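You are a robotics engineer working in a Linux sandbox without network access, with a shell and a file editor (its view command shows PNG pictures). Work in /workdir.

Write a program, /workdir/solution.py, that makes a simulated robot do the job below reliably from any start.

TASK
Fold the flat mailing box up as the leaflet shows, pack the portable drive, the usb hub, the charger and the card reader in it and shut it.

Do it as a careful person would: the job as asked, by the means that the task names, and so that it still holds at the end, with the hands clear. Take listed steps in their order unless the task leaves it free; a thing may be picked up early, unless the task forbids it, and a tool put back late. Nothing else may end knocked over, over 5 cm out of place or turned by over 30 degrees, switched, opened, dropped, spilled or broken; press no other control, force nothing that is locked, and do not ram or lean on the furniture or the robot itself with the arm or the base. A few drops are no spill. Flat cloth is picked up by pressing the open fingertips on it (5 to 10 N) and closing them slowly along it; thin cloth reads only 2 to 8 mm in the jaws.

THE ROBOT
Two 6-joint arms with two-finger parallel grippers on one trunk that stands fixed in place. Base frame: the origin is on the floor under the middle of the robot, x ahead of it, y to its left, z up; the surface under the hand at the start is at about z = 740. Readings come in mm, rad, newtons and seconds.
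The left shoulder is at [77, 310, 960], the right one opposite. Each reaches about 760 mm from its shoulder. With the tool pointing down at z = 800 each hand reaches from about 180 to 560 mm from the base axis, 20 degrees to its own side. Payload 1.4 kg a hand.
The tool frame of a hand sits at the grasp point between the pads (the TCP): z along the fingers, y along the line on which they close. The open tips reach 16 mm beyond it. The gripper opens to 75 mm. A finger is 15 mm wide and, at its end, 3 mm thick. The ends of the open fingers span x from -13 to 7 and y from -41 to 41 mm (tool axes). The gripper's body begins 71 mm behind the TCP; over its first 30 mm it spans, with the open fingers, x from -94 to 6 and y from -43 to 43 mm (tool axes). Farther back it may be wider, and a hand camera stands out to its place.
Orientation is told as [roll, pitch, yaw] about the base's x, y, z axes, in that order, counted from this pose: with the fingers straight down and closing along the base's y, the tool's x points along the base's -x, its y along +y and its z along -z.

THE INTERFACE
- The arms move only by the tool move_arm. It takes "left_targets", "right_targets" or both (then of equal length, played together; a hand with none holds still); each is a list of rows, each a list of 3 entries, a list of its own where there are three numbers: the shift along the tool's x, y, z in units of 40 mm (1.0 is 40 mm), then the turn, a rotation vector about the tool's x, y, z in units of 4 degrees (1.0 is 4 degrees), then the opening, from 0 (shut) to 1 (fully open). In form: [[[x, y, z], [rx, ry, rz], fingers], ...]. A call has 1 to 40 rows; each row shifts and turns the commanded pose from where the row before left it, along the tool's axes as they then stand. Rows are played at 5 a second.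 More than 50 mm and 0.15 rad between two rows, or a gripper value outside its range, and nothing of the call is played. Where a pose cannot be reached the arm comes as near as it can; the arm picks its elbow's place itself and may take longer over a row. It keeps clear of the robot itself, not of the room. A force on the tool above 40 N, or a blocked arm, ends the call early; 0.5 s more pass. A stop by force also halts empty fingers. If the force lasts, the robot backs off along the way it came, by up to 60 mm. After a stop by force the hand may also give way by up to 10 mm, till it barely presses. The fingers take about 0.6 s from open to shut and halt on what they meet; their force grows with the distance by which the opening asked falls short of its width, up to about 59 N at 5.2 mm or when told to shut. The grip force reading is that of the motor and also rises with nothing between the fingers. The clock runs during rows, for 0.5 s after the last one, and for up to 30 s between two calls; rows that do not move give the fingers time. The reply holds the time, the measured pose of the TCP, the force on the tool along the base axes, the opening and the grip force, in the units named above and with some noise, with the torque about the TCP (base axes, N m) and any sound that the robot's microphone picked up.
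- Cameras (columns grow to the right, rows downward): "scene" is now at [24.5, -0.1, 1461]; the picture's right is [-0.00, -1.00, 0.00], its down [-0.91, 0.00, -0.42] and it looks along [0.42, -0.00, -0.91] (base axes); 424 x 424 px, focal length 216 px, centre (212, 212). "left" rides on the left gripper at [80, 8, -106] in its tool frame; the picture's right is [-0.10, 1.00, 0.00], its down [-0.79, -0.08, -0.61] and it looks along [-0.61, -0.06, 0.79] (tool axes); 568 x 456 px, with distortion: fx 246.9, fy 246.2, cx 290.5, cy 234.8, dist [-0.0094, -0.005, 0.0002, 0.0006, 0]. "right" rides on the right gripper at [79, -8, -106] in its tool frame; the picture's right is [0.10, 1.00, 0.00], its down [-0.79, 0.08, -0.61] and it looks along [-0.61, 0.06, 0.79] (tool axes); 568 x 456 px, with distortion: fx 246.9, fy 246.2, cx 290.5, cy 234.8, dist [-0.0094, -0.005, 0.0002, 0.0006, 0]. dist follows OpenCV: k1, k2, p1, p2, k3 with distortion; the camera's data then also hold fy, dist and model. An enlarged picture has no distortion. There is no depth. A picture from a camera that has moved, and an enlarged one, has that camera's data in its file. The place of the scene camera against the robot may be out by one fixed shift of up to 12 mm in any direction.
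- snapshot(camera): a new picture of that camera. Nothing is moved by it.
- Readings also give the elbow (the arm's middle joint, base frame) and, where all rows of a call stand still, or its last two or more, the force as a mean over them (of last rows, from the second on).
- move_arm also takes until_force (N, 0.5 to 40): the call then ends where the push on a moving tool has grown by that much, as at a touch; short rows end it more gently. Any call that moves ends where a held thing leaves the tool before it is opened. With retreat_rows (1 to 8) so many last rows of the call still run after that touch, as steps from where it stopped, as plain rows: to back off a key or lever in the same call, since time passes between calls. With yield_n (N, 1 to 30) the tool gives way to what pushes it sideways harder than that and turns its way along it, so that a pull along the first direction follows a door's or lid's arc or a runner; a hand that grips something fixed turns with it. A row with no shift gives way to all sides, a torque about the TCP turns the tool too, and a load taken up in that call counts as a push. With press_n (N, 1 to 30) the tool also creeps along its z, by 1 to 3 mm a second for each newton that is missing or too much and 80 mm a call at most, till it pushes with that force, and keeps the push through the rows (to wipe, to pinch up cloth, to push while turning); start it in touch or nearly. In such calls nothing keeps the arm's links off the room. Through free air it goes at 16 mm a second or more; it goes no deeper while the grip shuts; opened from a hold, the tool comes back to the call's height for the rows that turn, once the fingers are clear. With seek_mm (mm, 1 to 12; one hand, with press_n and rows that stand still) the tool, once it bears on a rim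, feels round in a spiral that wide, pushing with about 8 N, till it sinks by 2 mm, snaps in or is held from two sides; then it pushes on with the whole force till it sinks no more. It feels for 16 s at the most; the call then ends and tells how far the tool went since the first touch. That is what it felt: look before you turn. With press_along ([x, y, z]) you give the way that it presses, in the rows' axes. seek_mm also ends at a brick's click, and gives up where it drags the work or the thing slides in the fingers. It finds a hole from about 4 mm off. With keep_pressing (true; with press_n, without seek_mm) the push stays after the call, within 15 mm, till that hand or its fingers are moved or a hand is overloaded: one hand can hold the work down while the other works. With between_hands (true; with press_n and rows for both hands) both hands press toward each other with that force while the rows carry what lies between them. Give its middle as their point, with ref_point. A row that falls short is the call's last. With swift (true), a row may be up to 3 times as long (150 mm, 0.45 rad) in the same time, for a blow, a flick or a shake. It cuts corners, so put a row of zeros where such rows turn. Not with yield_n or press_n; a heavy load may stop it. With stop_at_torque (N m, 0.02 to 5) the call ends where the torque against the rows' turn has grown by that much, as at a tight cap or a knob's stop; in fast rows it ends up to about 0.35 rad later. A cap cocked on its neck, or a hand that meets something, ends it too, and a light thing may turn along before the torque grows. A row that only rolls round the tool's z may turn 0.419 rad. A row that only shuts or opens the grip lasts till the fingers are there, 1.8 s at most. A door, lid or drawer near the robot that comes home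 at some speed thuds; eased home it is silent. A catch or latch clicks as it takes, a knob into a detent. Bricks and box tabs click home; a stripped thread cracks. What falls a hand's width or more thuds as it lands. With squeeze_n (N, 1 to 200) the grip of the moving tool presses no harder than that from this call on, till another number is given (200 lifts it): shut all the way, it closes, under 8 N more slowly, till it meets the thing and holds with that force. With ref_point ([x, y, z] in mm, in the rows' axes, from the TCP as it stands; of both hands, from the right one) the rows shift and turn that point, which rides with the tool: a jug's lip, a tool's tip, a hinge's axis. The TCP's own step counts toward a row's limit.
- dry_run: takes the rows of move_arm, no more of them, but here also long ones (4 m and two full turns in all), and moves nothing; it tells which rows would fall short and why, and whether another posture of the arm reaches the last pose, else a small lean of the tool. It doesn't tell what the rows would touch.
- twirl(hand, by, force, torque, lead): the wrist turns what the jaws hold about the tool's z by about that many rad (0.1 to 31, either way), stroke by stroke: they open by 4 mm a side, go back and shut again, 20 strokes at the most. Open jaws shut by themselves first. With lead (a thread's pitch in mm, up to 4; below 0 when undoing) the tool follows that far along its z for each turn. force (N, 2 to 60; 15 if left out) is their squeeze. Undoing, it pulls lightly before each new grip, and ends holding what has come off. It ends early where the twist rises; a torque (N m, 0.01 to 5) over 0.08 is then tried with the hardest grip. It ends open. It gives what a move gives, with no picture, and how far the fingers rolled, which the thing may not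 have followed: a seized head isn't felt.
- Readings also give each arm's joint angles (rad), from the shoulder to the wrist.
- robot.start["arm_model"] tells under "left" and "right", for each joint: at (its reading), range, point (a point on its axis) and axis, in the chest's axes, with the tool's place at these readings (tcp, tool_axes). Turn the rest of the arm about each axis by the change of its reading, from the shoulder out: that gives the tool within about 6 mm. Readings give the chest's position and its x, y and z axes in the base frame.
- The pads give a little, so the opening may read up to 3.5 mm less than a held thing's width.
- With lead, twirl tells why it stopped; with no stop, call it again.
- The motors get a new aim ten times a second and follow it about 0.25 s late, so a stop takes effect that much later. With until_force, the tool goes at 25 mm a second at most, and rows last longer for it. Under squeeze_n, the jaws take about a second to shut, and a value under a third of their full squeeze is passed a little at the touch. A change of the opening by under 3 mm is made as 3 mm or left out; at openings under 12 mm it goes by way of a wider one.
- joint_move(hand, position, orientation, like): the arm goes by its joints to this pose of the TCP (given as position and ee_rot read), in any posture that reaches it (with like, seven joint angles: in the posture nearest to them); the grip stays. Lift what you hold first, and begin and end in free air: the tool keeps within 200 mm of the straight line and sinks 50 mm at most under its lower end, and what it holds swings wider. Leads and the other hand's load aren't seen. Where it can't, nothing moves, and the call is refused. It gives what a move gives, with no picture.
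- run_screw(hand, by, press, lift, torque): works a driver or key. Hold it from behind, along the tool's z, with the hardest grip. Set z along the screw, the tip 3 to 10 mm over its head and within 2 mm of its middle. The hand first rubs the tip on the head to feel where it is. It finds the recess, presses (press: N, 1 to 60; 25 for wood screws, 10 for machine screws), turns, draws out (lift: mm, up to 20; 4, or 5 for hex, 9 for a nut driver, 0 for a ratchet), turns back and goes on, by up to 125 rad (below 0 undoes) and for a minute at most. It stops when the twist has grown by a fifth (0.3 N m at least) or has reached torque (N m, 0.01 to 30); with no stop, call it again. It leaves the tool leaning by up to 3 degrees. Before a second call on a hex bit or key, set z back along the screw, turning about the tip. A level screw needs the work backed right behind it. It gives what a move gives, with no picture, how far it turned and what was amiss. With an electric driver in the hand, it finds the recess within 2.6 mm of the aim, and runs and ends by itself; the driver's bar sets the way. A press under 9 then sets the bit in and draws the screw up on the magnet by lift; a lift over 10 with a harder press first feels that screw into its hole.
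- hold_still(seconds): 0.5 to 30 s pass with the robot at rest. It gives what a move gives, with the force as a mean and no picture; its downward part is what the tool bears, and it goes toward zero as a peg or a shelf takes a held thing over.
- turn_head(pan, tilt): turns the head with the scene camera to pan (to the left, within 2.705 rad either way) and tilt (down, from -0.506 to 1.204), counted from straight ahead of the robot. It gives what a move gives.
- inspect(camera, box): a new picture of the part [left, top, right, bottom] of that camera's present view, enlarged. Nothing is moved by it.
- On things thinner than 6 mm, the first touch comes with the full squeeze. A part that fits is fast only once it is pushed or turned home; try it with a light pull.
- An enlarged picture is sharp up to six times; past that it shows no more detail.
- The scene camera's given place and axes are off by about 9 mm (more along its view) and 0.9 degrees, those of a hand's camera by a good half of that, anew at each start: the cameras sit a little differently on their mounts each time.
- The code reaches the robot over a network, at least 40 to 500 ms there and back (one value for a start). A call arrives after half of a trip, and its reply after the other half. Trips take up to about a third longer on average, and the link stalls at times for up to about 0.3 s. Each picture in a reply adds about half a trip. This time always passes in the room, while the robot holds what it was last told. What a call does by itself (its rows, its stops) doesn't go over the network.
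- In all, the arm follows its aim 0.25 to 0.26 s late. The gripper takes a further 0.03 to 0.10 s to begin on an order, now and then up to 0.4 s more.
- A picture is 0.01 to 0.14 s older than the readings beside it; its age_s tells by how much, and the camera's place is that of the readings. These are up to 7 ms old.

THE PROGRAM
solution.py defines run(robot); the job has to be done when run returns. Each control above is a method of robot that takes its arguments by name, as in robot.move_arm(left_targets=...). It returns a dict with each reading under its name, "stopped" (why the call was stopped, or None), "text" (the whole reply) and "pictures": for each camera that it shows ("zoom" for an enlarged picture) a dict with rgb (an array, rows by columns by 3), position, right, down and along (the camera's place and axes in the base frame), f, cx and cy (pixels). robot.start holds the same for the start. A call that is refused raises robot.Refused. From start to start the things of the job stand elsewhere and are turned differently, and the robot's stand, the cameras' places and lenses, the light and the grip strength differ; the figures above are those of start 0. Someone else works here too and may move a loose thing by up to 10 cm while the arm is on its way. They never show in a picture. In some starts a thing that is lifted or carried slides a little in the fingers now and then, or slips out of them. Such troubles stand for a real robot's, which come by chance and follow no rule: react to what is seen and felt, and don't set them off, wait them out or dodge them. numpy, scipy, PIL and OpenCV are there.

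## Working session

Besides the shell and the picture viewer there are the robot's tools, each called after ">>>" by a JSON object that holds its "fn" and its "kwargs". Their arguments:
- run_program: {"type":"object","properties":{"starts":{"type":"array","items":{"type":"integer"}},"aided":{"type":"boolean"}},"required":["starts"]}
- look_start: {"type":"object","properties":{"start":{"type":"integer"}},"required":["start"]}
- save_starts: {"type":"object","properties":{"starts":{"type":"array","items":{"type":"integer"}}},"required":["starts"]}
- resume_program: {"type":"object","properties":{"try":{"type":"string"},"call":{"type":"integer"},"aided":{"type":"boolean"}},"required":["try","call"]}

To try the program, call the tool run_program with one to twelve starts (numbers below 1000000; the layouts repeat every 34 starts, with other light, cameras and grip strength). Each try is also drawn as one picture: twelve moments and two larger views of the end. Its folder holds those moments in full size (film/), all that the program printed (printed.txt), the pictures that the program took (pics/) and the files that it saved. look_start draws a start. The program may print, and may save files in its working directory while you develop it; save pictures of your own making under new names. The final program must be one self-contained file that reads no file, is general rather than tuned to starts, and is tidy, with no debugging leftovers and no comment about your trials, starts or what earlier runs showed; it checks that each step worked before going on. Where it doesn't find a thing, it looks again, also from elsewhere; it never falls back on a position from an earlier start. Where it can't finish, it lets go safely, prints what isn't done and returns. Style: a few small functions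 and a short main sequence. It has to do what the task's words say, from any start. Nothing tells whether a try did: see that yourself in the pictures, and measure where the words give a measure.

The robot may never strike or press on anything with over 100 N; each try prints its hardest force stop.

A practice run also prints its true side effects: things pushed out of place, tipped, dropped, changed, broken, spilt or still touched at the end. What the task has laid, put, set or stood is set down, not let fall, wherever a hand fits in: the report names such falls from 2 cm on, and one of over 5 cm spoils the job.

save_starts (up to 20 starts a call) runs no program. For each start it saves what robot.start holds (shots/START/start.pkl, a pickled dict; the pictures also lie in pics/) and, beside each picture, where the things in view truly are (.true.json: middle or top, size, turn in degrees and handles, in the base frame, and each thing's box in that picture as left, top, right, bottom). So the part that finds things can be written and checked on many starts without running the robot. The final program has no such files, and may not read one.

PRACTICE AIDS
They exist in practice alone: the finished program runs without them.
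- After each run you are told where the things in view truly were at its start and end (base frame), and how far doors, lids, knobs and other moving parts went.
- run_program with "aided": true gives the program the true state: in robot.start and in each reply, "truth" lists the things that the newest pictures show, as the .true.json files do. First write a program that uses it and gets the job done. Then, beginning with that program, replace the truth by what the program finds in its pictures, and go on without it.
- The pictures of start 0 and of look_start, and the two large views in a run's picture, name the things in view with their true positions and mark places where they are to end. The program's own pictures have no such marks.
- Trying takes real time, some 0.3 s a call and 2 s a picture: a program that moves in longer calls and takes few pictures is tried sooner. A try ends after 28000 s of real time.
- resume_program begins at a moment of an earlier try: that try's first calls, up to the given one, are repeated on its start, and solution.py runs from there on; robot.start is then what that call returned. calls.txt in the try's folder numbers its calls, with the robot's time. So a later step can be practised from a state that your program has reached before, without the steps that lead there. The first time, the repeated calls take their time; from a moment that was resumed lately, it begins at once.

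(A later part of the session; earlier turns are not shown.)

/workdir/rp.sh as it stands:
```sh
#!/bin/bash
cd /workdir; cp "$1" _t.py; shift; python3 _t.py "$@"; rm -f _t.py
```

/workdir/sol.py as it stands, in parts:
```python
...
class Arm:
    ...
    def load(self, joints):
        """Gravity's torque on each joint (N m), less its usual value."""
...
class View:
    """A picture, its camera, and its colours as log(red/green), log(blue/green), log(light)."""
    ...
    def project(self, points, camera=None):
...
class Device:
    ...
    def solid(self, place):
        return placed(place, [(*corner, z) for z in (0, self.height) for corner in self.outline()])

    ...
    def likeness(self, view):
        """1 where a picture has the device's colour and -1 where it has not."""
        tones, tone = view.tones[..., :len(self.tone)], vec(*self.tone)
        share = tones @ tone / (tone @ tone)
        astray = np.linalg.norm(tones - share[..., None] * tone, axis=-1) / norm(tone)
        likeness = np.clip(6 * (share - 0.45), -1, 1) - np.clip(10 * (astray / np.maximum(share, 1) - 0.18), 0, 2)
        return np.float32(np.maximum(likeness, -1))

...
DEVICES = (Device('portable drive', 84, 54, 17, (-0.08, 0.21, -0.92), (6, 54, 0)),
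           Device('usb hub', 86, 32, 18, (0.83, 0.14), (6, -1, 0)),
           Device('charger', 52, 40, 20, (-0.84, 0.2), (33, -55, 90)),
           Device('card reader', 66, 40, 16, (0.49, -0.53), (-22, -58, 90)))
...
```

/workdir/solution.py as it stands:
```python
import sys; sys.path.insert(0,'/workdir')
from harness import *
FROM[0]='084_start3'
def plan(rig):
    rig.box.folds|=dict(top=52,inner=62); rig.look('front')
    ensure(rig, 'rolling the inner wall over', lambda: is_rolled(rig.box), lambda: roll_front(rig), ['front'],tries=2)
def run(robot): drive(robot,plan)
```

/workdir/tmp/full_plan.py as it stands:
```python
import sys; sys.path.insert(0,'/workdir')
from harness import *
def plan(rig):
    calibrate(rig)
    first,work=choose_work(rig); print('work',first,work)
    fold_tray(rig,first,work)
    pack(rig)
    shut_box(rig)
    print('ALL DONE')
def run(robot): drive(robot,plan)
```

```bash
cd /workdir && cut -c1-200 $(ls -d runs/*_start3 | tail -1)/trace.txt | head -70
```

```text
state from /workdir/runs/084_start3/rigs.pkl 665.9
1 t666 LOOK q0.65 [340.   32.5   0.1] true-[ 8.  -1.5 -0.1] FW=64(nan) 0.2s
2 reach_over:959 LBE=91 LS=86 IW=63 RBE=91 LFE=86 WT=52 FW=62 RS=86 RFE=86 @348,31,0 dri:285,271,8,y-176 hub:583,273,9,y-127 cha:342,-235,10,y131 rea:574,-212,8,y97 
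3 hold_down:965 l[42 12 10] lag[0 0 1] F[2 0 1]  
4 hold_down:966 l[36 17 -6] lag[6 -5 8] F[1 0 22]  
6 come_down:975 r[-56 -71 60] lag[0 1 1] F[0 0 0] o50.1  GAP30
7 roll_inner_wall:1216 r[-45 -71 45] lag[-2 1 1] F[-1 0 2] o50.1 RFE=91 IW=65 FW=70 RS=89 LS=89 LFE=91 GAP18
8 roll_inner_wall:1218 r[-34 -71 28] lag[-6 1 3] F[0 -1 1] o50.1 RFE=89 IW=77 WT=55 FW=81 LFE=89 GAP7
9 lead_inner_wall:1203 r[-40 -69 24] lag[-1 -1 0] F[3 0 3] o50.1 IW=86 WT=50 FW=83 GAP4
10 lead_inner_wall:1203 r[-51 -70 12] lag[4 0 7] F[3 0 0] o50.4 FW=88 IW=92 WT=66 GAP2
11 squeeze_double_wall:1228 r[-56 -72 2] lag[10 2 4] F[2 0 1] o50.4 WT=76 GAP2
12 squeeze_double_wall:1230 r[-57 -72 4] lag[11 2 2] F[2 0 -2] o40.5 IW=94 GAP1
13 squeeze_double_wall:1230 r[-58 -72 4] lag[12 2 2] F[2 0 0] o31.8 @346,31,0 GAP0
14 squeeze_double_wall:1233 r[-69 -74 6] lag[8 4 1] F[-4 -2 -1] o8.4 FW=90 IW=111 WT=69 GAP1
15 squeeze_double_wall:1233 r[-71 -71 7] lag[2 1 0] F[1 1 0] o8.4  GAP-0
16 squeeze_double_wall:1233 r[-71 -71 7] lag[2 1 0] F[0 1 0] o8.4  GAP-0
17 roll_front:1243 l[22 115 82] lag[0 0 -2] F[-1 0 -1] @344,36,1 
19 hold_down:965 l[-69 79 56] lag[2 -2 3] F[-1 0 1]  
20 hold_down:966 l[-73 82 44] lag[6 -5 6] F[2 -1 25]  
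21 roll_front:1247 r[-73 -69 3] lag[4 -1 4] F[1 1 10] o9.0 IW=100 WT=81  heard: click, click
22 roll_front:1247 r[-73 -69 2] lag[4 -1 5] F[2 1 10] o9.3 IW=96 WT=84 
23 roll_front:1247 r[-72 -70 3] lag[3 0 4] F[1 1 8] o9.0  
24 roll_front:1248 r[-71 -71 5] lag[2 1 2] F[-1 0 -1] o9.0 l[-66 90 92] lag[-1 0 -2] F[0 -1 -1] WT=86 
26 roll_front:1250 r[-70 -71 6] lag[2 1 1] F[1 0 -1] o19.2 IW=94 
27 roll_front:1251 r[-70 -70 78] lag[2 0 -1] F[-1 -1 -1] o45.0  
29 t716 LOOK q0.85 [336.8  36.5   0.8] true-[ 7.2 -1.5  0.2] FW=86(nan) 0.3s
end t=716 calls=29 real=71 cpu=3
```

```bash
cd /workdir && cp tmp/full_plan.py solution.py
```

```text
(no output)
```

>>> {"fn": "run_program", "kwargs": {"starts": [3,5,2,7], "aided": true}}

```text
start 3: the program ran to its end; ended at 900 s after 600 calls; force stops 0; side effects: none; picture: runs/089_start3/film.png
truly, at the start (base frame, mm): flat mailing box middle [348.0, 3.0, 741.0], turned -66.0 degrees; portable drive middle [285.0, 271.0, 748.0], turned -176.0 degrees; flat mailing box inside top [350.0, 4.0, 743.0], turned -66.0 degrees; usb hub middle [583.0, 273.0, 749.0], turned -127.0 degrees; charger middle [342.0, -235.0, 750.0], turned 131.0 degrees; card reader middle [574.0, -212.0, 748.0], turned 97.0 degrees; flat mailing box left back ear middle [383.0, 154.0, 741.0], turned to 0.0 degrees (shut 90.0, open 0.0); flat mailing box right front ear middle [311.0, -150.0, 741.0], turned to -0.0 degrees (shut 90.0, open 0.0); flat mailing box right side middle [399.0, -110.0, 741.0], turned to 0.0 degrees (shut 90.0, open 0.0); flat mailing box left side middle [297.0, 116.0, 741.0], turned to 0.0 degrees (shut 90.0, open 0.0); flat mailing box left lid wing middle [472.0, 183.0, 741.0], turned to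 0.0 degrees (shut 90.0, open 0.0); flat mailing box back wall middle [434.0, 41.0, 741.0], turned to -0.0 degrees (shut 90.0, open 0.0); flat mailing box right back ear middle [484.0, -72.0, 741.0], turned to 0.0 degrees (shut 90.0, open 0.0); flat mailing box front wall middle [262.0, -36.0, 741.0], turned to -0.0 degrees (shut 90.0, open 0.0); flat mailing box wall top middle [239.0, -46.0, 741.0], turned to -0.0 degrees (shut 90.0, open 0.0); flat mailing box left front ear middle [209.0, 77.0, 741.0], turned to -0.0 degrees (shut 90.0, open 0.0)
truly, at the end (base frame, mm): flat mailing box middle [354.0, 35.0, 741.0], turned -90.0 degrees; portable drive middle [285.0, 271.0, 748.0], turned -176.0 degrees; flat mailing box inside top [356.0, 35.0, 743.0], turned -90.0 degrees; usb hub middle [583.0, 273.0, 749.0], turned -127.0 degrees; charger middle [342.0, -235.0, 750.0], turned 131.0 degrees; card reader middle [574.0, -212.0, 748.0], turned 97.0 degrees; air bulb middle [245.0, 485.0, 784.0], turned -90.0 degrees; key brush middle [245.0, 545.0, 781.0], turned -90.0 degrees; purple cloth middle [446.0, 396.0, 760.0], its own corners [[392.0, 322.0, 742.0], [460.0, 369.0, 741.0], [571.0, 391.0, 741.0], [341.0, 477.0, 741.0]], 31% lying open; lens pen middle [245.0, 605.0, 773.0], turned -90.0 degrees; flat mailing box left side middle [353.0, 135.0, 764.0], turned to 91.7 degrees (shut 90.0, open 0.0); supply tester middle [170.0, -660.0, 751.0], turned -176.0 degrees; flat mailing box left back ear middle [420.0, 111.0, 763.0], turned to 92.7 degrees (shut 90.0, open 0.0); flat mailing box left lid wing middle [515.0, 150.0, 812.0], turned to 0.2 degrees (shut 90.0, open 0.0); flat mailing box right side middle [355.0, -67.0, 764.0], turned to 89.0 degrees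 (shut 90.0, open 0.0); flat mailing box wall top middle [285.0, 34.0, 787.0], turned to 87.3 degrees (shut 90.0, open 0.0)
truly, parts that move: flat mailing box left back ear turns from 90 (shut) to 0 (open) degrees: 0 at the start, -41.8 to 172 on the way, 92.7 at the end; flat mailing box right front ear turns from 90 (shut) to 0 (open) degrees: -0 at the start, -30.5 to 155 on the way, 89.6 at the end; flat mailing box right side turns from 90 (shut) to 0 (open) degrees: 0 at the start, 0 to 148.3 on the way, 89 at the end; flat mailing box left side turns from 90 (shut) to 0 (open) degrees: 0 at the start, 0 to 151.3 on the way, 91.7 at the end; flat mailing box left lid wing turns from 90 (shut) to 0 (open) degrees: 0 at the start, 0 to 0.2 on the way, 0.2 at the end; flat mailing box back wall turns from 90 (shut) to 0 (open) degrees: -0 at the start, -0.9 to 37.6 on the way, 37.6 at the end; flat mailing box right back ear turns from 90 (shut) to 0 (open) degrees: 0 at the start, -30.5 to 172.1 on the way, 91.1 at the end; flat mailing box front wall turns from 90 (shut) to 0 (open) degrees: -0 at the start, -0 to 104 on the way, 89.4 at the end
work 1 [351.  25.   0.]
351 roll_front:1247 r[-70 -70 5] lag[1 0 2] F[0 1 11] o9.0 IW=100 WT=81 @360,31,2 tilt1  heard: click, click
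moving the portable drive: it is not where it was
moving the portable drive: it is not where it was
moving the portable drive: it is not where it was
moving the portable drive: it is not where it was
moving the portable drive: it is not where it was
moving the portable drive: it is not where it was
moving the portable drive: it is not where it was
moving the portable drive: it is not where it was
moving the portable drive: it is not where it was
moving the portable drive: it is not where it was
moving the portable drive: it is not where it was
moving the portable drive: it is not where it was
moving the portable drive: it is not where it was
moving the portable drive: it is not where it was
moving the portable drive: it is not where it was
moving the portable drive: it is not where it was
ENDED GiveUp('packing the portable drive and the usb hub and the charger and the card reader') [('plan', 7), ('pack', 1526)]
end t=900 calls=600 real=1393 cpu=82

start 5: the program ran to its end; ended at 1048 s after 585 calls; force stops 0; side effects: none; picture: runs/089_start5/film.png
truly, at the start (base frame, mm): flat mailing box middle [388.0, -51.0, 741.0], turned -98.0 degrees; portable drive middle [416.0, 201.0, 748.0], turned -176.0 degrees; flat mailing box inside top [389.0, -51.0, 743.0], turned -98.0 degrees; usb hub middle [665.0, 155.0, 749.0], turned -63.0 degrees; charger middle [440.0, -249.0, 750.0], turned 108.0 degrees; card reader middle [304.0, -256.0, 748.0], turned 10.0 degrees; flat mailing box left front ear middle [308.0, 85.0, 741.0], turned to -0.0 degrees (shut 90.0, open 0.0); flat mailing box left side middle [404.0, 72.0, 741.0], turned to 0.0 degrees (shut 90.0, open 0.0); flat mailing box right side middle [371.0, -174.0, 741.0],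 turned to 0.0 degrees (shut 90.0, open 0.0); flat mailing box right front ear middle [276.0, -161.0, 741.0], turned to -0.0 degrees (shut 90.0, open 0.0); flat mailing box front wall middle [294.0, -39.0, 741.0], turned to -0.0 degrees (shut 90.0, open 0.0); flat mailing box wall top middle [269.0, -35.0, 741.0], turned to -0.0 degrees (shut 90.0, open 0.0); flat mailing box inner wall middle [243.0, -32.0, 741.0], turned to -0.0 degrees (shut 90.0, open 0.0); flat mailing box right back ear middle [464.0, -186.0, 741.0], turned to 0.0 degrees (shut 90.0, open 0.0); flat mailing box left back ear middle [497.0, 60.0, 741.0], turned to 0.0 degrees (shut 90.0, open 0.0); flat mailing box back wall middle [481.0, -63.0, 741.0], turned to -0.0 degrees (shut 90.0, open 0.0)
truly, at the end (base frame, mm): flat mailing box middle [379.0, 81.0, 741.0], turned -178.0 degrees; flat mailing box inside top [379.0, 79.0, 743.0], turned -178.0 degrees; usb hub middle [379.0, 77.0, 752.0], turned -178.0 degrees; air bulb middle [295.0, 435.0, 784.0], turned -90.0 degrees; key brush middle [295.0, 495.0, 781.0], turned -90.0 degrees; lens pen middle [295.0, 555.0, 773.0], turned -90.0 degrees; flat mailing box wall top middle [377.0, 149.0, 787.0], turned to 87.4 degrees (shut 90.0, open 0.0); purple cloth middle [496.0, 346.0, 760.0], its own corners [[442.0, 272.0, 742.0], [510.0, 319.0, 741.0], [621.0, 341.0, 741.0], [391.0, 427.0, 741.0]], 31% lying open; flat mailing box front wall middle [377.0, 153.0, 764.0], turned to 89.4 degrees (shut 90.0, open 0.0); flat mailing box inner wall middle [377.0, 146.0, 765.0], turned to 91.7 degrees (shut 90.0, open 0.0); flat mailing box lid flap middle [377.0, 141.0, 762.0], turned to 84.3 degrees (shut 90.0, open 0.0); flat mailing box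 right side middle [278.0, 78.0, 764.0], turned to 89.7 degrees (shut 90.0, open 0.0); flat mailing box right lid wing middle [284.0, 73.0, 766.0], turned to 94.1 degrees (shut 90.0, open 0.0); supply tester middle [220.0, -710.0, 751.0], turned -176.0 degrees; flat mailing box lid middle [379.0, 74.0, 783.0], turned to 95.3 degrees (shut 90.0, open 0.0); kit tray middle [476.0, 590.0, 753.0], turned -90.0 degrees
truly, parts that move: flat mailing box left front ear turns from 90 (shut) to 0 (open) degrees: -0 at the start, -37.8 to 154.3 on the way, 89.6 at the end; flat mailing box left side turns from 90 (shut) to 0 (open) degrees: 0 at the start, 0 to 150.2 on the way, 91.1 at the end; flat mailing box right side turns from 90 (shut) to 0 (open) degrees: 0 at the start, 0 to 160.8 on the way, 89.7 at the end; flat mailing box right front ear turns from 90 (shut) to 0 (open) degrees: -0 at the start, -75.6 to 154.3 on the way, 89.6 at the end; flat mailing box front wall turns from 90 (shut) to 0 (open) degrees: -0 at the start, -0 to 94.9 on the way, 89.4 at the end; flat mailing box wall top turns from 90 (shut) to 0 (open) degrees: -0 at the start, -0 to 97.4 on the way, 87.4 at the end; flat mailing box inner wall turns from 90 (shut) to 0 (open) degrees: -0 at the start, -0 to 112 on the way, 91.7 at the end; flat mailing box right back ear turns from 90 (shut) to 0 (open) degrees: 0 at the start, -75.5 to 172.1 on the way, 89.5 at the end
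work -1 [391. -50.   0.]
359 roll_front:1247 r[-70 -66 7] lag[1 -4 0] F[-1 -1 11] o8.7 IW=99 WT=82 @387,-34,0 tilt1  heard: click, click
ALL DONE
end t=1048 calls=585 real=1550 cpu=70

start 2: the program ran to its end; ended at 807 s after 423 calls; force stops 4, the hardest at 40 N; side effects: none; picture: runs/089_start2/film.png
truly, at the start (base frame, mm): flat mailing box middle [443.0, -112.0, 741.0], turned -82.0 degrees; portable drive middle [369.0, 210.0, 748.0], turned 43.0 degrees; flat mailing box inside top [445.0, -112.0, 743.0], turned -82.0 degrees; usb hub middle [612.0, 113.0, 749.0], turned 172.0 degrees; charger middle [606.0, -281.0, 750.0], turned -168.0 degrees; card reader middle [329.0, -325.0, 748.0], turned 160.0 degrees; flat mailing box right front ear middle [363.0, -248.0, 741.0], turned to -0.0 degrees (shut 90.0, open 0.0); flat mailing box wall top middle [324.0, -128.0, 741.0], turned to -0.0 degrees (shut 90.0, open 0.0); flat mailing box front wall middle [350.0, -124.0, 741.0], turned to -0.0 degrees (shut 90.0, open 0.0); flat mailing box inner wall middle [299.0, -131.0, 741.0], turned to 0.0 degrees (shut 90.0, open 0.0); flat mailing box right side middle [459.0, -235.0, 741.0], turned to 0.0 degrees (shut 90.0, open 0.0); flat mailing box left front ear middle [331.0, -2.0, 741.0], turned to -0.0 degrees (shut 90.0, open 0.0); flat mailing box left side middle [427.0, 11.0, 741.0], turned to 0.0 degrees (shut 90.0, open 0.0); flat mailing box right back ear middle [552.0, -223.0, 741.0], turned to 0.0 degrees (shut 90.0, open 0.0); flat mailing box back wall middle [537.0, -100.0, 741.0], turned to -0.0 degrees (shut 90.0, open 0.0); flat mailing box left back ear middle [520.0, 23.0, 741.0], turned to 0.0 degrees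 (shut 90.0, open 0.0)
truly, at the end (base frame, mm): flat mailing box middle [394.0, -75.0, 742.0], turned -92.0 degrees; portable drive middle [369.0, 210.0, 748.0], turned 43.0 degrees; flat mailing box inside top [396.0, -75.0, 743.0], turned -92.0 degrees; usb hub middle [504.0, 175.0, 749.0], turned 172.0 degrees; charger middle [482.0, -315.0, 750.0], turned -168.0 degrees; card reader middle [329.0, -325.0, 748.0], turned 160.0 degrees; key brush middle [295.0, 445.0, 781.0], turned -90.0 degrees; air bulb middle [295.0, 385.0, 784.0], turned -90.0 degrees; lens pen middle [295.0, 505.0, 773.0], turned -90.0 degrees; flat mailing box right front ear middle [318.0, -150.0, 769.0], turned to 79.7 degrees (shut 90.0, open 0.0); flat mailing box right side middle [390.0, -181.0, 764.0], turned to 78.8 degrees (shut 90.0, open 0.0); purple cloth middle [496.0, 296.0, 760.0], its own corners [[442.0, 222.0, 742.0], [510.0, 269.0, 741.0], [621.0, 291.0, 741.0], [391.0, 377.0, 741.0]], 31% lying open; flat mailing box right back ear middle [458.0, -158.0, 768.0], turned to 92.8 degrees (shut 90.0, open 0.0); kit tray middle [476.0, 540.0, 753.0], turned -90.0 degrees; flat mailing box inner wall middle [250.0, -69.0, 755.0], turned to 0.8 degrees (shut 90.0, open 0.0); flat mailing box wall top middle [275.0, -70.0, 750.0], turned to 0.4 degrees (shut 90.0, open 0.0)
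truly, parts that move: flat mailing box right front ear turns from 90 (shut) to 0 (open) degrees: -0 at the start, -40.6 to 151.4 on the way, 79.7 at the end; flat mailing box wall top turns from 90 (shut) to 0 (open) degrees: -0 at the start, -0.1 to 5.2 on the way, 0.4 at the end; flat mailing box front wall turns from 90 (shut) to 0 (open) degrees: -0 at the start, -0 to 26.1 on the way, 10.1 at the end; flat mailing box inner wall turns from 90 (shut) to 0 (open) degrees: 0 at the start, 0 to 3.6 on the way, 0.8 at the end; flat mailing box right side turns from 90 (shut) to 0 (open) degrees: 0 at the start, 0 to 151 on the way, 78.8 at the end; flat mailing box left front ear turns from 90 (shut) to 0 (open) degrees: -0 at the start, -32.8 to 154 on the way, 79.7 at the end; flat mailing box left side turns from 90 (shut) to 0 (open) degrees: 0 at the start, 0 to 148.8 on the way, 81.9 at the end; flat mailing box right back ear turns from 90 (shut) to 0 (open) degrees: 0 at the start, -40.6 to 172 on the way, 92.8 at the end
work -1 [391. -50.   0.]
moving the charger: the right hand cannot reach
   TROUBLE in play: a pose was out of reach
moving the charger: the right hand cannot reach
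   TROUBLE in play: a pose was out of reach
moving the charger: the right hand cannot reach
   TROUBLE in play: a pose was out of reach
moving the charger: the right hand cannot reach
   TROUBLE in play: a pose was out of reach
   TROUBLE in play: stopped in row 9 (left hand): the force on the tool passed its limit at 40 N (the readings are from after the stop); the commanded pose is now the measured one
folding the front wall up: stopped in row 9 (left hand): the force on the tool passed its limit at 40 N (the readings are from after the stop); the commanded pose is now the measured one
   TROUBLE in play: stopped in row 9 (left hand): the force on the tool passed its limit at 40 N (the readings are from after the stop); the commanded pose is now the measured one
folding the front wall up: stopped in row 9 (left hand): the force on the tool passed its limit at 40 N (the readings are from after the stop); the commanded pose is now the measured one
   TROUBLE in play: stopped in row 9 (left hand): the force on the tool passed its limit at 40 N (the readings are from after the stop); the commanded pose is now the measured one
folding the front wall up: stopped in row 9 (left hand): the force on the tool passed its limit at 40 N (the readings are from after the stop); the commanded pose is now the measured one
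   TROUBLE in play: stopped in row 9 (left hand): the force on the tool passed its limit at 40 N (the readings are from after the stop); the commanded pose is now the measured one
folding the front wall up: stopped in row 9 (left hand): the force on the tool passed its limit at 40 N (the readings are from after the stop); the commanded pose is now the measured one
ENDED GiveUp('folding the front wall up') [('plan', 6), ('fold_tray', 1706), ('ensure', 1683)]
end t=806 calls=423 real=1180 cpu=63

start 7: the program ran to its end; ended at 687 s after 388 calls; force stops 3, the hardest at 40 N; side effects: none; picture: runs/089_start7/film.png
truly, at the start (base frame, mm): flat mailing box middle [451.0, -150.0, 741.0], turned -85.0 degrees; portable drive middle [338.0, 90.0, 748.0], turned 36.0 degrees; flat mailing box inside top [453.0, -150.0, 743.0], turned -85.0 degrees; usb hub middle [635.0, 104.0, 749.0], turned 156.0 degrees; charger middle [346.0, -340.0, 750.0], turned 169.0 degrees; card reader middle [501.0, -372.0, 748.0], turned -123.0 degrees; flat mailing box left front ear middle [344.0, -35.0, 741.0], turned to -0.0 degrees (shut 90.0, open 0.0); flat mailing box right front ear middle [365.0, -282.0, 741.0], turned to -0.0 degrees (shut 90.0, open 0.0); flat mailing box inner wall middle [306.0, -163.0, 741.0], turned to 0.0 degrees (shut 90.0, open 0.0); flat mailing box wall top middle [331.0, -161.0, 741.0], turned to -0.0 degrees (shut 90.0, open 0.0); flat mailing box front wall middle [357.0, -158.0, 741.0], turned to -0.0 degrees (shut 90.0, open 0.0); flat mailing box left side middle [440.0, -27.0, 741.0], turned to 0.0 degrees (shut 90.0, open 0.0); flat mailing box right side middle [462.0, -274.0, 741.0], turned to 0.0 degrees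 (shut 90.0, open 0.0); flat mailing box left back ear middle [534.0, -19.0, 741.0], turned to 0.0 degrees (shut 90.0, open 0.0); flat mailing box right back ear middle [555.0, -266.0, 741.0], turned to 0.0 degrees (shut 90.0, open 0.0); flat mailing box back wall middle [545.0, -142.0, 741.0], turned to -0.0 degrees (shut 90.0, open 0.0)
truly, at the end (base frame, mm): flat mailing box middle [398.0, -83.0, 742.0], turned -88.0 degrees; portable drive middle [340.0, 191.0, 748.0], turned 36.0 degrees; flat mailing box inside top [400.0, -82.0, 743.0], turned -88.0 degrees; usb hub middle [572.0, 174.0, 749.0], turned 156.0 degrees; charger middle [346.0, -340.0, 750.0], turned 169.0 degrees; card reader middle [501.0, -372.0, 748.0], turned -123.0 degrees; key brush middle [295.0, 395.0, 781.0], turned -90.0 degrees; lens pen middle [295.0, 455.0, 773.0], turned -90.0 degrees; air bulb middle [295.0, 335.0, 784.0], turned -90.0 degrees; flat mailing box right front ear middle [329.0, -163.0, 768.0], turned to 82.2 degrees (shut 90.0, open 0.0); flat mailing box right side middle [402.0, -188.0, 764.0], turned to 80.4 degrees (shut 90.0, open 0.0); purple cloth middle [496.0, 246.0, 760.0], its own corners [[442.0, 172.0, 742.0], [510.0, 219.0, 741.0], [621.0, 241.0, 741.0], [391.0, 327.0, 741.0]], 31% lying open; kit tray middle [476.0, 490.0, 753.0], turned -90.0 degrees; flat mailing box right back ear middle [468.0, -160.0, 768.0], turned to 92.3 degrees (shut 90.0, open 0.0); flat mailing box inner wall middle [253.0, -88.0, 742.0], turned to 0.9 degrees (shut 90.0, open 0.0); flat mailing box wall top middle [278.0, -87.0, 742.0], turned to 0.8 degrees (shut 90.0, open 0.0)
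truly, parts that move: flat mailing box left front ear turns from 90 (shut) to 0 (open) degrees: -0 at the start, -40.4 to 155.7 on the way, 79.8 at the end; flat mailing box right front ear turns from 90 (shut) to 0 (open) degrees: -0 at the start, -34.2 to 154.3 on the way, 82.2 at the end; flat mailing box inner wall turns from 90 (shut) to 0 (open) degrees: 0 at the start, 0 to 3.3 on the way, 0.9 at the end; flat mailing box wall top turns from 90 (shut) to 0 (open) degrees: -0 at the start, -0 to 4.4 on the way, 0.8 at the end; flat mailing box front wall turns from 90 (shut) to 0 (open) degrees: -0 at the start, -0 to 11.1 on the way, 0 at the end; flat mailing box left side turns from 90 (shut) to 0 (open) degrees: 0 at the start, 0 to 150.9 on the way, 82.6 at the end; flat mailing box right side turns from 90 (shut) to 0 (open) degrees: 0 at the start, 0 to 149.2 on the way, 80.4 at the end; flat mailing box left back ear turns from 90 (shut) to 0 (open) degrees: 0 at the start, -40.4 to 172.1 on the way, 92.3 at the end
work -1 [391. -50.   0.]
folding the side walls up: the left hand is not where it should be
   TROUBLE in play: stopped in row 9 (left hand): the force on the tool passed its limit at 40 N (the readings are from after the stop); the commanded pose is now the measured one
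folding the front wall up: stopped in row 9 (left hand): the force on the tool passed its limit at 40 N (the readings are from after the stop); the commanded pose is now the measured one
   TROUBLE in play: stopped in row 9 (left hand): the force on the tool passed its limit at 40 N (the readings are from after the stop); the commanded pose is now the measured one
folding the front wall up: stopped in row 9 (left hand): the force on the tool passed its limit at 40 N (the readings are from after the stop); the commanded pose is now the measured one
   TROUBLE in play: stopped in row 9 (left hand): the force on the tool passed its limit at 40 N (the readings are from after the stop); the commanded pose is now the measured one
folding the front wall up: stopped in row 9 (left hand): the force on the tool passed its limit at 40 N (the readings are from after the stop); the commanded pose is now the measured one
ENDED GiveUp('folding the front wall up') [('plan', 6), ('fold_tray', 1706), ('ensure', 1683)]
end t=687 calls=388 real=1046 cpu=52
```

```bash
cd /workdir && grep -B7 -A1 "TROUBLE in play: stopped" runs/089_start7/trace.txt | grep -v "^folding\|TROUBLE" | cut -c1-170 | head -30; echo; grep -B5 -A1 "TROUBLE in play: stopped" runs/089_start2/trace.txt | grep -v "^folding\|TROUBLE" | cut -c1-170 | head -24; echo; grep raise_front runs/089_start[35]/trace.txt | cut -c15-170
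```

```text
316 release_wall:1007 l[-3 106 78] lag[3 -2 0] F[0 -1 -2] o30.0  
318 t550 LOOK q0.74 [394.5 -71.   15. ] true-[ 5.5 -1.  -1. ] FW=-6(0) 0.3s
320 hold_down:965 l[-27 33 10] lag[2 -3 2] F[1 0 0]  
321 hold_down:966 l[-32 39 -3] lag[7 -9 6] F[0 2 26]  
323 come_down:975 r[-159 -109 8] lag[4 3 2] F[-1 0 -1]  
324 touch_table:981 r[-159 -107 -2] lag[3 6 2] F[0 -3 7]  
325 raise_front:1166 r[-168 -74 0] lag[13 -23 -1] F[-3 -9 3] l[-27 31 0] lag[2 -1 3] F[1 10 24] RS=79 @400,-78,7 
326 raise_front:1167 r[-173 -80 1] lag[0 0 0] F[1 -1 0] @399,-79,4  stopped in row 9 (left hand): the force on the tool passed its limit at 40 N (the readings are from af
--
337 slide_box:1024 l[-22 104 25] lag[1 1 -2] F[1 -2 1] o2.0 @400,-74,15 
338 release_wall:1007 l[0 104 78] lag[0 0 0] F[0 1 -1] o30.0  
340 t592 LOOK q0.74 [394.5 -71.   14.8] true-[ 5.5 -3.   0.2] FW=0(1) 0.5s
342 hold_down:965 l[-27 31 13] lag[2 -1 -1] F[1 -1 0]  
343 hold_down:966 l[-31 38 -3] lag[6 -8 6] F[-1 1 27]  
345 come_down:975 r[-156 -108 10] lag[0 2 0] F[0 0 0]  
346 touch_table:981 r[-157 -106 -2] lag[2 5 2] F[1 -2 6]  
347 raise_front:1166 r[-164 -99 -1] lag[0 0 0] F[-1 0 2] l[-37 30 6] lag[0 0 0] F[-1 2 2] @399,-75,11  stopped in row 9 (left hand): the force on the tool passed its limi
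--
348 let_go:705 l[-37 47 110] lag[0 -17 -104] F[0 1 -1]  
350 let_go:705 r[-157 -100 116] lag[-7 1 -117] F[0 0 -1]  
353 t617 LOOK q0.75 [393.5 -71.8  11.2] true-[ 5.5 -3.2 -0.2] FW=0(0) 0.4s
355 hold_down:965 l[-28 30 11] lag[3 0 1] F[1 -1 -1]  
356 hold_down:966 l[-30 37 -2] lag[5 -7 5] F[0 -1 24]  
358 come_down:975 r[-156 -108 11] lag[0 2 -1] F[0 -1 2]  
359 touch_table:981 r[-157 -107 -2] lag[1 6 2] F[-2 -3 3]  
360 raise_front:1166 r[-163 -96 -1] lag[0 0 0] F[0 -1 2] l[-36 29 7] lag[0 0 0] F[1 0 0] @399,-76,6  stopped in row 9 (left hand): the force on the tool passed its limit 

348 t645 LOOK q0.79 [393.2 -70.8  15.1] true-[ 4.8  1.8 -0.1] FW=-4(0) 0.3s
350 hold_down:965 l[-28 32 10] lag[3 -2 2] F[-1 1 1]  
351 hold_down:966 l[-33 40 -4] lag[8 -10 7] F[0 0 23]  
353 come_down:975 r[-154 -107 12] lag[-1 1 -2] F[1 0 1]  
354 touch_table:981 r[-154 -106 0] lag[-2 5 0] F[0 -2 4]  
355 raise_front:1166 r[-158 -99 1] lag[0 0 0] F[0 -2 3] l[-37 30 7] lag[0 0 0] F[1 0 0] @398,-68,12  stopped in row 9 (left hand): the force on the tool passed its limit 
--
361 t672 LOOK q0.79 [393.  -70.   11.9] true-[5.  2.  0.1] FW=-6(0) 0.2s
363 hold_down:965 l[-27 30 10] lag[2 0 1] F[0 1 0]  
364 hold_down:966 l[-31 38 -4] lag[6 -8 7] F[0 1 24]  
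366 come_down:975 r[-158 -108 9] lag[2 2 1] F[0 0 1]  
367 touch_table:981 r[-157 -107 0] lag[1 6 0] F[2 -2 9]  
368 raise_front:1166 r[-161 -99 1] lag[0 0 0] F[-1 -1 2] l[-35 30 6] lag[0 0 0] F[0 -1 1] @398,-68,8  stopped in row 9 (left hand): the force on the tool passed its limit
--
374 t700 LOOK q0.78 [393.2 -69.8   8. ] true-[ 4.8  1.8 -0. ] FW=-6(0) 0.6s
376 hold_down:965 l[-25 31 11] lag[0 -1 0] F[0 0 1]  
377 hold_down:966 l[-30 38 -4] lag[5 -8 6] F[0 0 25]  
379 come_down:975 r[-156 -109 9] lag[0 3 1] F[1 0 1]  
380 touch_table:981 r[-156 -107 0] lag[1 6 0] F[0 -4 7]  
381 raise_front:1166 r[-162 -95 1] lag[0 0 0] F[2 0 2] l[-35 31 6] lag[0 0 0] F[0 -1 0] @399,-70,3  stopped in row 9 (left hand): the force on the tool passed its limit a
--
395 t743 LOOK q0.79 [391.8 -71.   15. ] true-[4.2 1.  0. ] FW=-3(1) 0.5s
397 hold_down:965 l[-24 31 11] lag[-1 -1 1] F[-1 1 1]  
398 hold_down:966 l[-28 38 -5] lag[3 -8 7] F[1 0 24]  

3/trace.txt:275 raise_front:1166 r[-152 -87 0] lag[-3 -10 0] F[-2 -14 1] l[-23 35 -3] lag[-2 -5 6] F[1 9 28]  
3/trace.txt:276 raise_front:1167 r[-155 -82 16] lag[1 -15 -2] F[-2 -11 -3] FW=10 WT=2 LBE=94 @356,-8,23 
3/trace.txt:277 raise_front:1169 r[-148 -82 37] lag[0 -15 -1] F[-2 -10 -2] FW=24 WT=5 IW=3 
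3/trace.txt:278 raise_front:1169 r[-133 -82 57] lag[-3 -15 -3] F[-2 -11 -3] FW=41 
3/trace.txt:279 raise_front:1169 r[-113 -82 71] lag[-5 -15 -1] F[-4 -11 -1] LFE=82 FW=59 
3/trace.txt:280 raise_front:1169 r[-87 -84 79] lag[-10 -13 1] F[-4 -12 -1] LFE=87 FW=78 RFE=86 
3/trace.txt:281 raise_front:1169 r[-67 -84 80] lag[-8 -13 3] F[-5 -10 -2] FW=91 LFE=93 RFE=92 
3/trace.txt:282 raise_front:1173 r[-127 -117 65] lag[3 2 0] F[-1 0 0] l[-26 43 -5] lag[1 -13 8] F[1 0 26] LFE=80 FW=44 RFE=81 WT=1 IW=1 
5/trace.txt:281 raise_front:1166 r[-169 -72 6] lag[14 -25 -5] F[-3 -10 0] l[-27 30 -2] lag[2 0 4] F[2 8 23] FW=2 @388,-42,-8 
5/trace.txt:282 raise_front:1167 r[-123 -18 46] lag[-31 -79 -30] F[1 0 -2] FW=0 @387,-44,-10 GAP34
5/trace.txt:283 raise_front:1169 r[-115 -16 66] lag[-33 -81 -29] F[1 0 0]  
5/trace.txt:284 raise_front:1173 r[-152 -115 25] lag[0 0 1] F[0 0 0] l[-31 34 -4] lag[6 -4 6] F[2 -1 24]  
5/trace.txt:295 raise_front:1166 r[-160 -81 3] lag[4 -16 -4] F[-4 -14 3] l[-28 29 -2] lag[3 1 4] F[1 9 23] FW=2 RS=81 @385,-44,-14 
5/trace.txt:296 raise_front:1167 r[-166 -68 24] lag[12 -29 -11] F[-5 -9 -4] FW=19 WT=2 RS=83 @381,-46,-21 
5/trace.txt:297 raise_front:1169 r[-158 -66 44] lag[10 -31 -10] F[-5 -8 -2] FW=38 
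5/trace.txt:298 raise_front:1169 r[-142 -69 59] lag[7 -28 -7] F[-5 -10 -4] LFE=81 FW=56 RFE=82 LS=81 @380,-46,-23 
5/trace.txt:299 raise_front:1169 r[-121 -73 70] lag[3 -24 -2] F[-5 -12 -6] FW=75 LFE=86 RFE=86 RS=80 
5/trace.txt:300 raise_front:1169 r[-50 -19 97] lag[-47 -78 -19] F[2 0 0] LFE=80 FW=40 RFE=80 
5/trace.txt:301 raise_front:1173 r[-133 -115 57] lag[0 0 0] F[1 1 0] l[-31 33 -4] lag[6 -3 6] F[2 0 24]  
```

```bash
cd /workdir && grep -m3 HOVER runs/089_start3/trace.txt; grep -B8 -A8 -m1 "moving the charger" runs/089_start2/trace.txt | cut -c1-260;  grep -B8 -A3 -m1 "folding the side" runs/089_start7/trace.txt | cut -c1-200
```

```text
143 HOVER portable drive q0.68 [278.5 270.5  94.5] d[0. 0. 0.] err[ 1 -1  1]
144 HOVER usb hub q0.58 [579.  273.5 145.5] d[ 1.   1.  -4.5] err[4 0 3]
145 HOVER charger q0.66 [ 335.  -234.    44.2] d[0.  0.  0.8] err[1 0 3]
157 draw:1465 l[98 278 17] lag[6 -5 1] F[3 -1 6] hub:503,176,9,y172 
158 draw:1466 l[103 273 107] lag[1 0 1] F[-1 0 -1]  
160 t243 LOOK q0.86 [ 438.2 -112.3    7.3] true-[4.8 0.3 0.7]  0.2s
162 HOVER portable drive q0.72 [365.5 208.5 133.5] d[-1.  -1.5  0. ] err[ 1 -1  1]
163 HOVER usb hub q0.47 [502.5 176.   81.8] d[2.  0.  0.8] err[3 1 0]
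164 HOVER charger q0.43 [ 602.  -282.   106.5] d[ 0. -1. -9.] err[ 1 -1  5]
165 HOVER card reader q0.50 [ 326.  -324.5   71.2] d[ 1.   1.  -0.8] err[2 1 2]
168 HOVER charger q0.76 [ 603.5 -279.5  101.2] d[ 1.5  2.5 -5.2] err[2 2 0]
moving the charger: the right hand cannot reach
   TROUBLE in play: a pose was out of reach
170 let_go:705 r[151 -166 146] lag[0 0 0] F[-1 0 -1] o75.0   right hand out of reach, approached as far as the arm can: row 7 (row 7: joint 4 at its end (1 is at the shoulder); short by 36.0 mm and 0.0 rad)
173 t264 LOOK q0.86 [ 438.5 -112.3    7.3] true-[4.5 0.3 0.7]  0.2s
175 HOVER portable drive q0.72 [365.5 208.5 133.5] d[-1.  -1.5  0. ] err[ 1 -1  1]
176 HOVER usb hub q0.47 [502.5 176.   81.8] d[2.  0.  0.8] err[3 1 0]
177 HOVER charger q0.43 [ 602.  -282.   106.5] d[ 0.  0. -9.] err[ 1 -1  5]
178 HOVER card reader q0.52 [ 325.5 -325.    68.2] d[0. 0. 0.] err[ 1  0 -1]
181 HOVER charger q0.77 [ 603.  -279.5  100.5] d[ 1.   2.5 -6. ] err[ 2  2 -1]
221 hold_down:966 r[-7 -64 -4] lag[7 6 7] F[1 2 21]  
223 come_down:975 l[-2 155 9] lag[2 0 1] F[0 0 -1]  
224 touch_table:981 l[-2 154 2] lag[2 -7 -2] F[-2 4 5]  
225 pry_side:1046 l[-1 140 3] lag[1 6 -1] F[-1 13 2] r[-5 -58 -3] lag[5 0 5] F[1 -5 22]  
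226 pry_side:1047 l[8 58 36] lag[-8 74 -1] F[1 0 0] LS=4 
227 pry_side:1049 l[-3 156 19] lag[3 -1 1] F[1 -1 0] r[-7 -62 -4] lag[7 4 6] F[1 1 20]  
228 fold_side:1067 l[1 143 6] lag[-1 2 -2] F[-2 4 1]  
229 fold_side:1068 l[6 93 48] lag[-6 23 -14] F[-2 0 0] LS=6 
folding the side walls up: the left hand is not where it should be
230 let_go:705 l[1 114 154] lag[-1 2 -119] F[0 0 0]  
232 let_go:705 r[-22 -78 109] lag[22 20 -107] F[0 0 -1]  
235 t338 LOOK q0.78 [391.8 -54.5  -0.2] true-[ 6.2 -2.5  0.2] LS=11(nan) LFE=7(0) LBE=-1(nan) 0.8s
```

```bash
cd /workdir && grep -B7 -m2 "not where it was" runs/089_start3/trace.txt | cut -c1-200; cat > tmp/t.py <<'EOF'
from harness import *
import harness
F=pickle.load(open('runs/089_start3/finds.pkl','rb'))
name,pic,cam,near,p,q=[f for f in F if 'dist' in f[1]][0]
v=View(pic); v.camera=cam; d=DEVICES[0]; print(near,p,q,v.table_colour*100)
im=np.ascontiguousarray(pic['rgb'][...,::-1])
for pl,c in((near,(0,255,0)),(p,(0,0,255))): cv2.polylines(im,[cv2.convexHull(np.int32(v.project(d.solid(pl))))],True,c)
lk=cv2.cvtColor(np.uint8(d.likeness(v)*127+127),cv2.COLOR_GRAY2BGR)
cv2.imwrite('tmp/a.png',np.hstack([im,lk]))
EOF
./rp.sh tmp/t.py; for r in runs/0[78]*_start*; do [ -f $r/trace.txt ] && grep -h -E "pry_side:10(47|3[0-9]|2[0-9]) " $r/trace.txt | grep -v "\] [rl]\[" | awk '{print $3,$4,$5, $(NF-2),$(NF-1),$NF}' ; done 2>/dev/null | tr '\n' ';' | cut -c1-2500
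```

```text
390 release_wall:1007 l[-29 101 79] lag[-1 1 0] F[0 0 -1] o30.0  
392 t666 LOOK q0.79 [347.2  35.    0.5] true-[ 6.8  0.  -0.5] BW=34(nan) L=2(nan) 0.8s
394 HOVER portable drive q0.67 [278.5 270.5  94.5] d[0. 0. 0.] err[0 0 0]
395 HOVER usb hub q0.55 [578.  275.5 144. ] d[ 0.  2. -6.] err[2 2 1]
396 HOVER charger q0.66 [ 335.  -234.    44.2] d[0.  0.  0.8] err[0 1 3]
397 HOVER card reader q0.55 [ 567.5 -213.     3. ] d[-0.5  0.  -0.8] err[ 0 -1 -4]
400 HOVER portable drive q0.13 [ 232.5 -132.5   87.8] d[ -46.  -403.    -6.8] err[ -46 -404   -7]
moving the portable drive: it is not where it was
401 let_go:705 l[-67 233 217] lag[0 3 -123] F[-1 1 -2] o74.4  
405 t681 LOOK q0.78 [347.5  35.    0.5] true-[ 6.5  0.  -0.5]  0.2s
407 HOVER portable drive q0.67 [278.5 270.5  94.5] d[0.  0.5 0. ] err[0 0 0]
408 HOVER usb hub q0.57 [579.  273.5 145.5] d[ 1.   0.  -4.5] err[2 0 2]
409 HOVER charger q0.66 [ 335.  -234.    43.5] d[0. 1. 0.] err[0 1 2]
410 HOVER card reader q0.55 [ 567.5 -213.     3. ] d[1.5 0.  0. ] err[ 0 -1 -4]
413 HOVER portable drive q0.11 [ 248.5 -139.5   89.2] d[ -30.  -410.    -5.2] err[ -30 -410   -5]
moving the portable drive: it is not where it was
[278.5 270.5  94.5] [ 232.5 -132.5   87.8] 0.133255616008554 [ -1.8  -6.1 374.5]
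l[0 134 24] 12 3] LS=32;r[1 -135 24] -13 2] RS=29;l[27 47 46] -2 0] LS=9;l[27 44 55] 1 0] LS=55;r[-2 -132 27] -13 3] RS=36;l[-1 136 21] 14 0] LS=25;r[-1 -135 25] -12 2] RS=31;l[-2 134 25] 14 2] LS=32;r[-1 -136 16] -14 0] RS=22;l[-1 135 21] 13 1] LS=25;l[28 46 49] 0 0] LS=9;r[1 -132 25] -13 2] RS=33;r[-3 -134 24] -14 1] RS=31;l[-2 136 21] 13 0] LS=24;r[-2 -133 17] -14 0] RS=25;l[-3 135 23] 13 1] LS=26;r[0 -61 33] 0 0] RS=12;l[-1 135 23] 12 1] LS=27;l[29 45 50] 0 0] LS=10;r[1 -133 23] -13 0] RS=30;r[-2 -133 26] -12 2] RS=34;l[-3 135 22] 13 0] LS=27;r[-2 -134 16] -13 0] RS=23;l[8 58 36] 0 0] LS=4;l[-2 95 42] 4 -1] LS=95;
```

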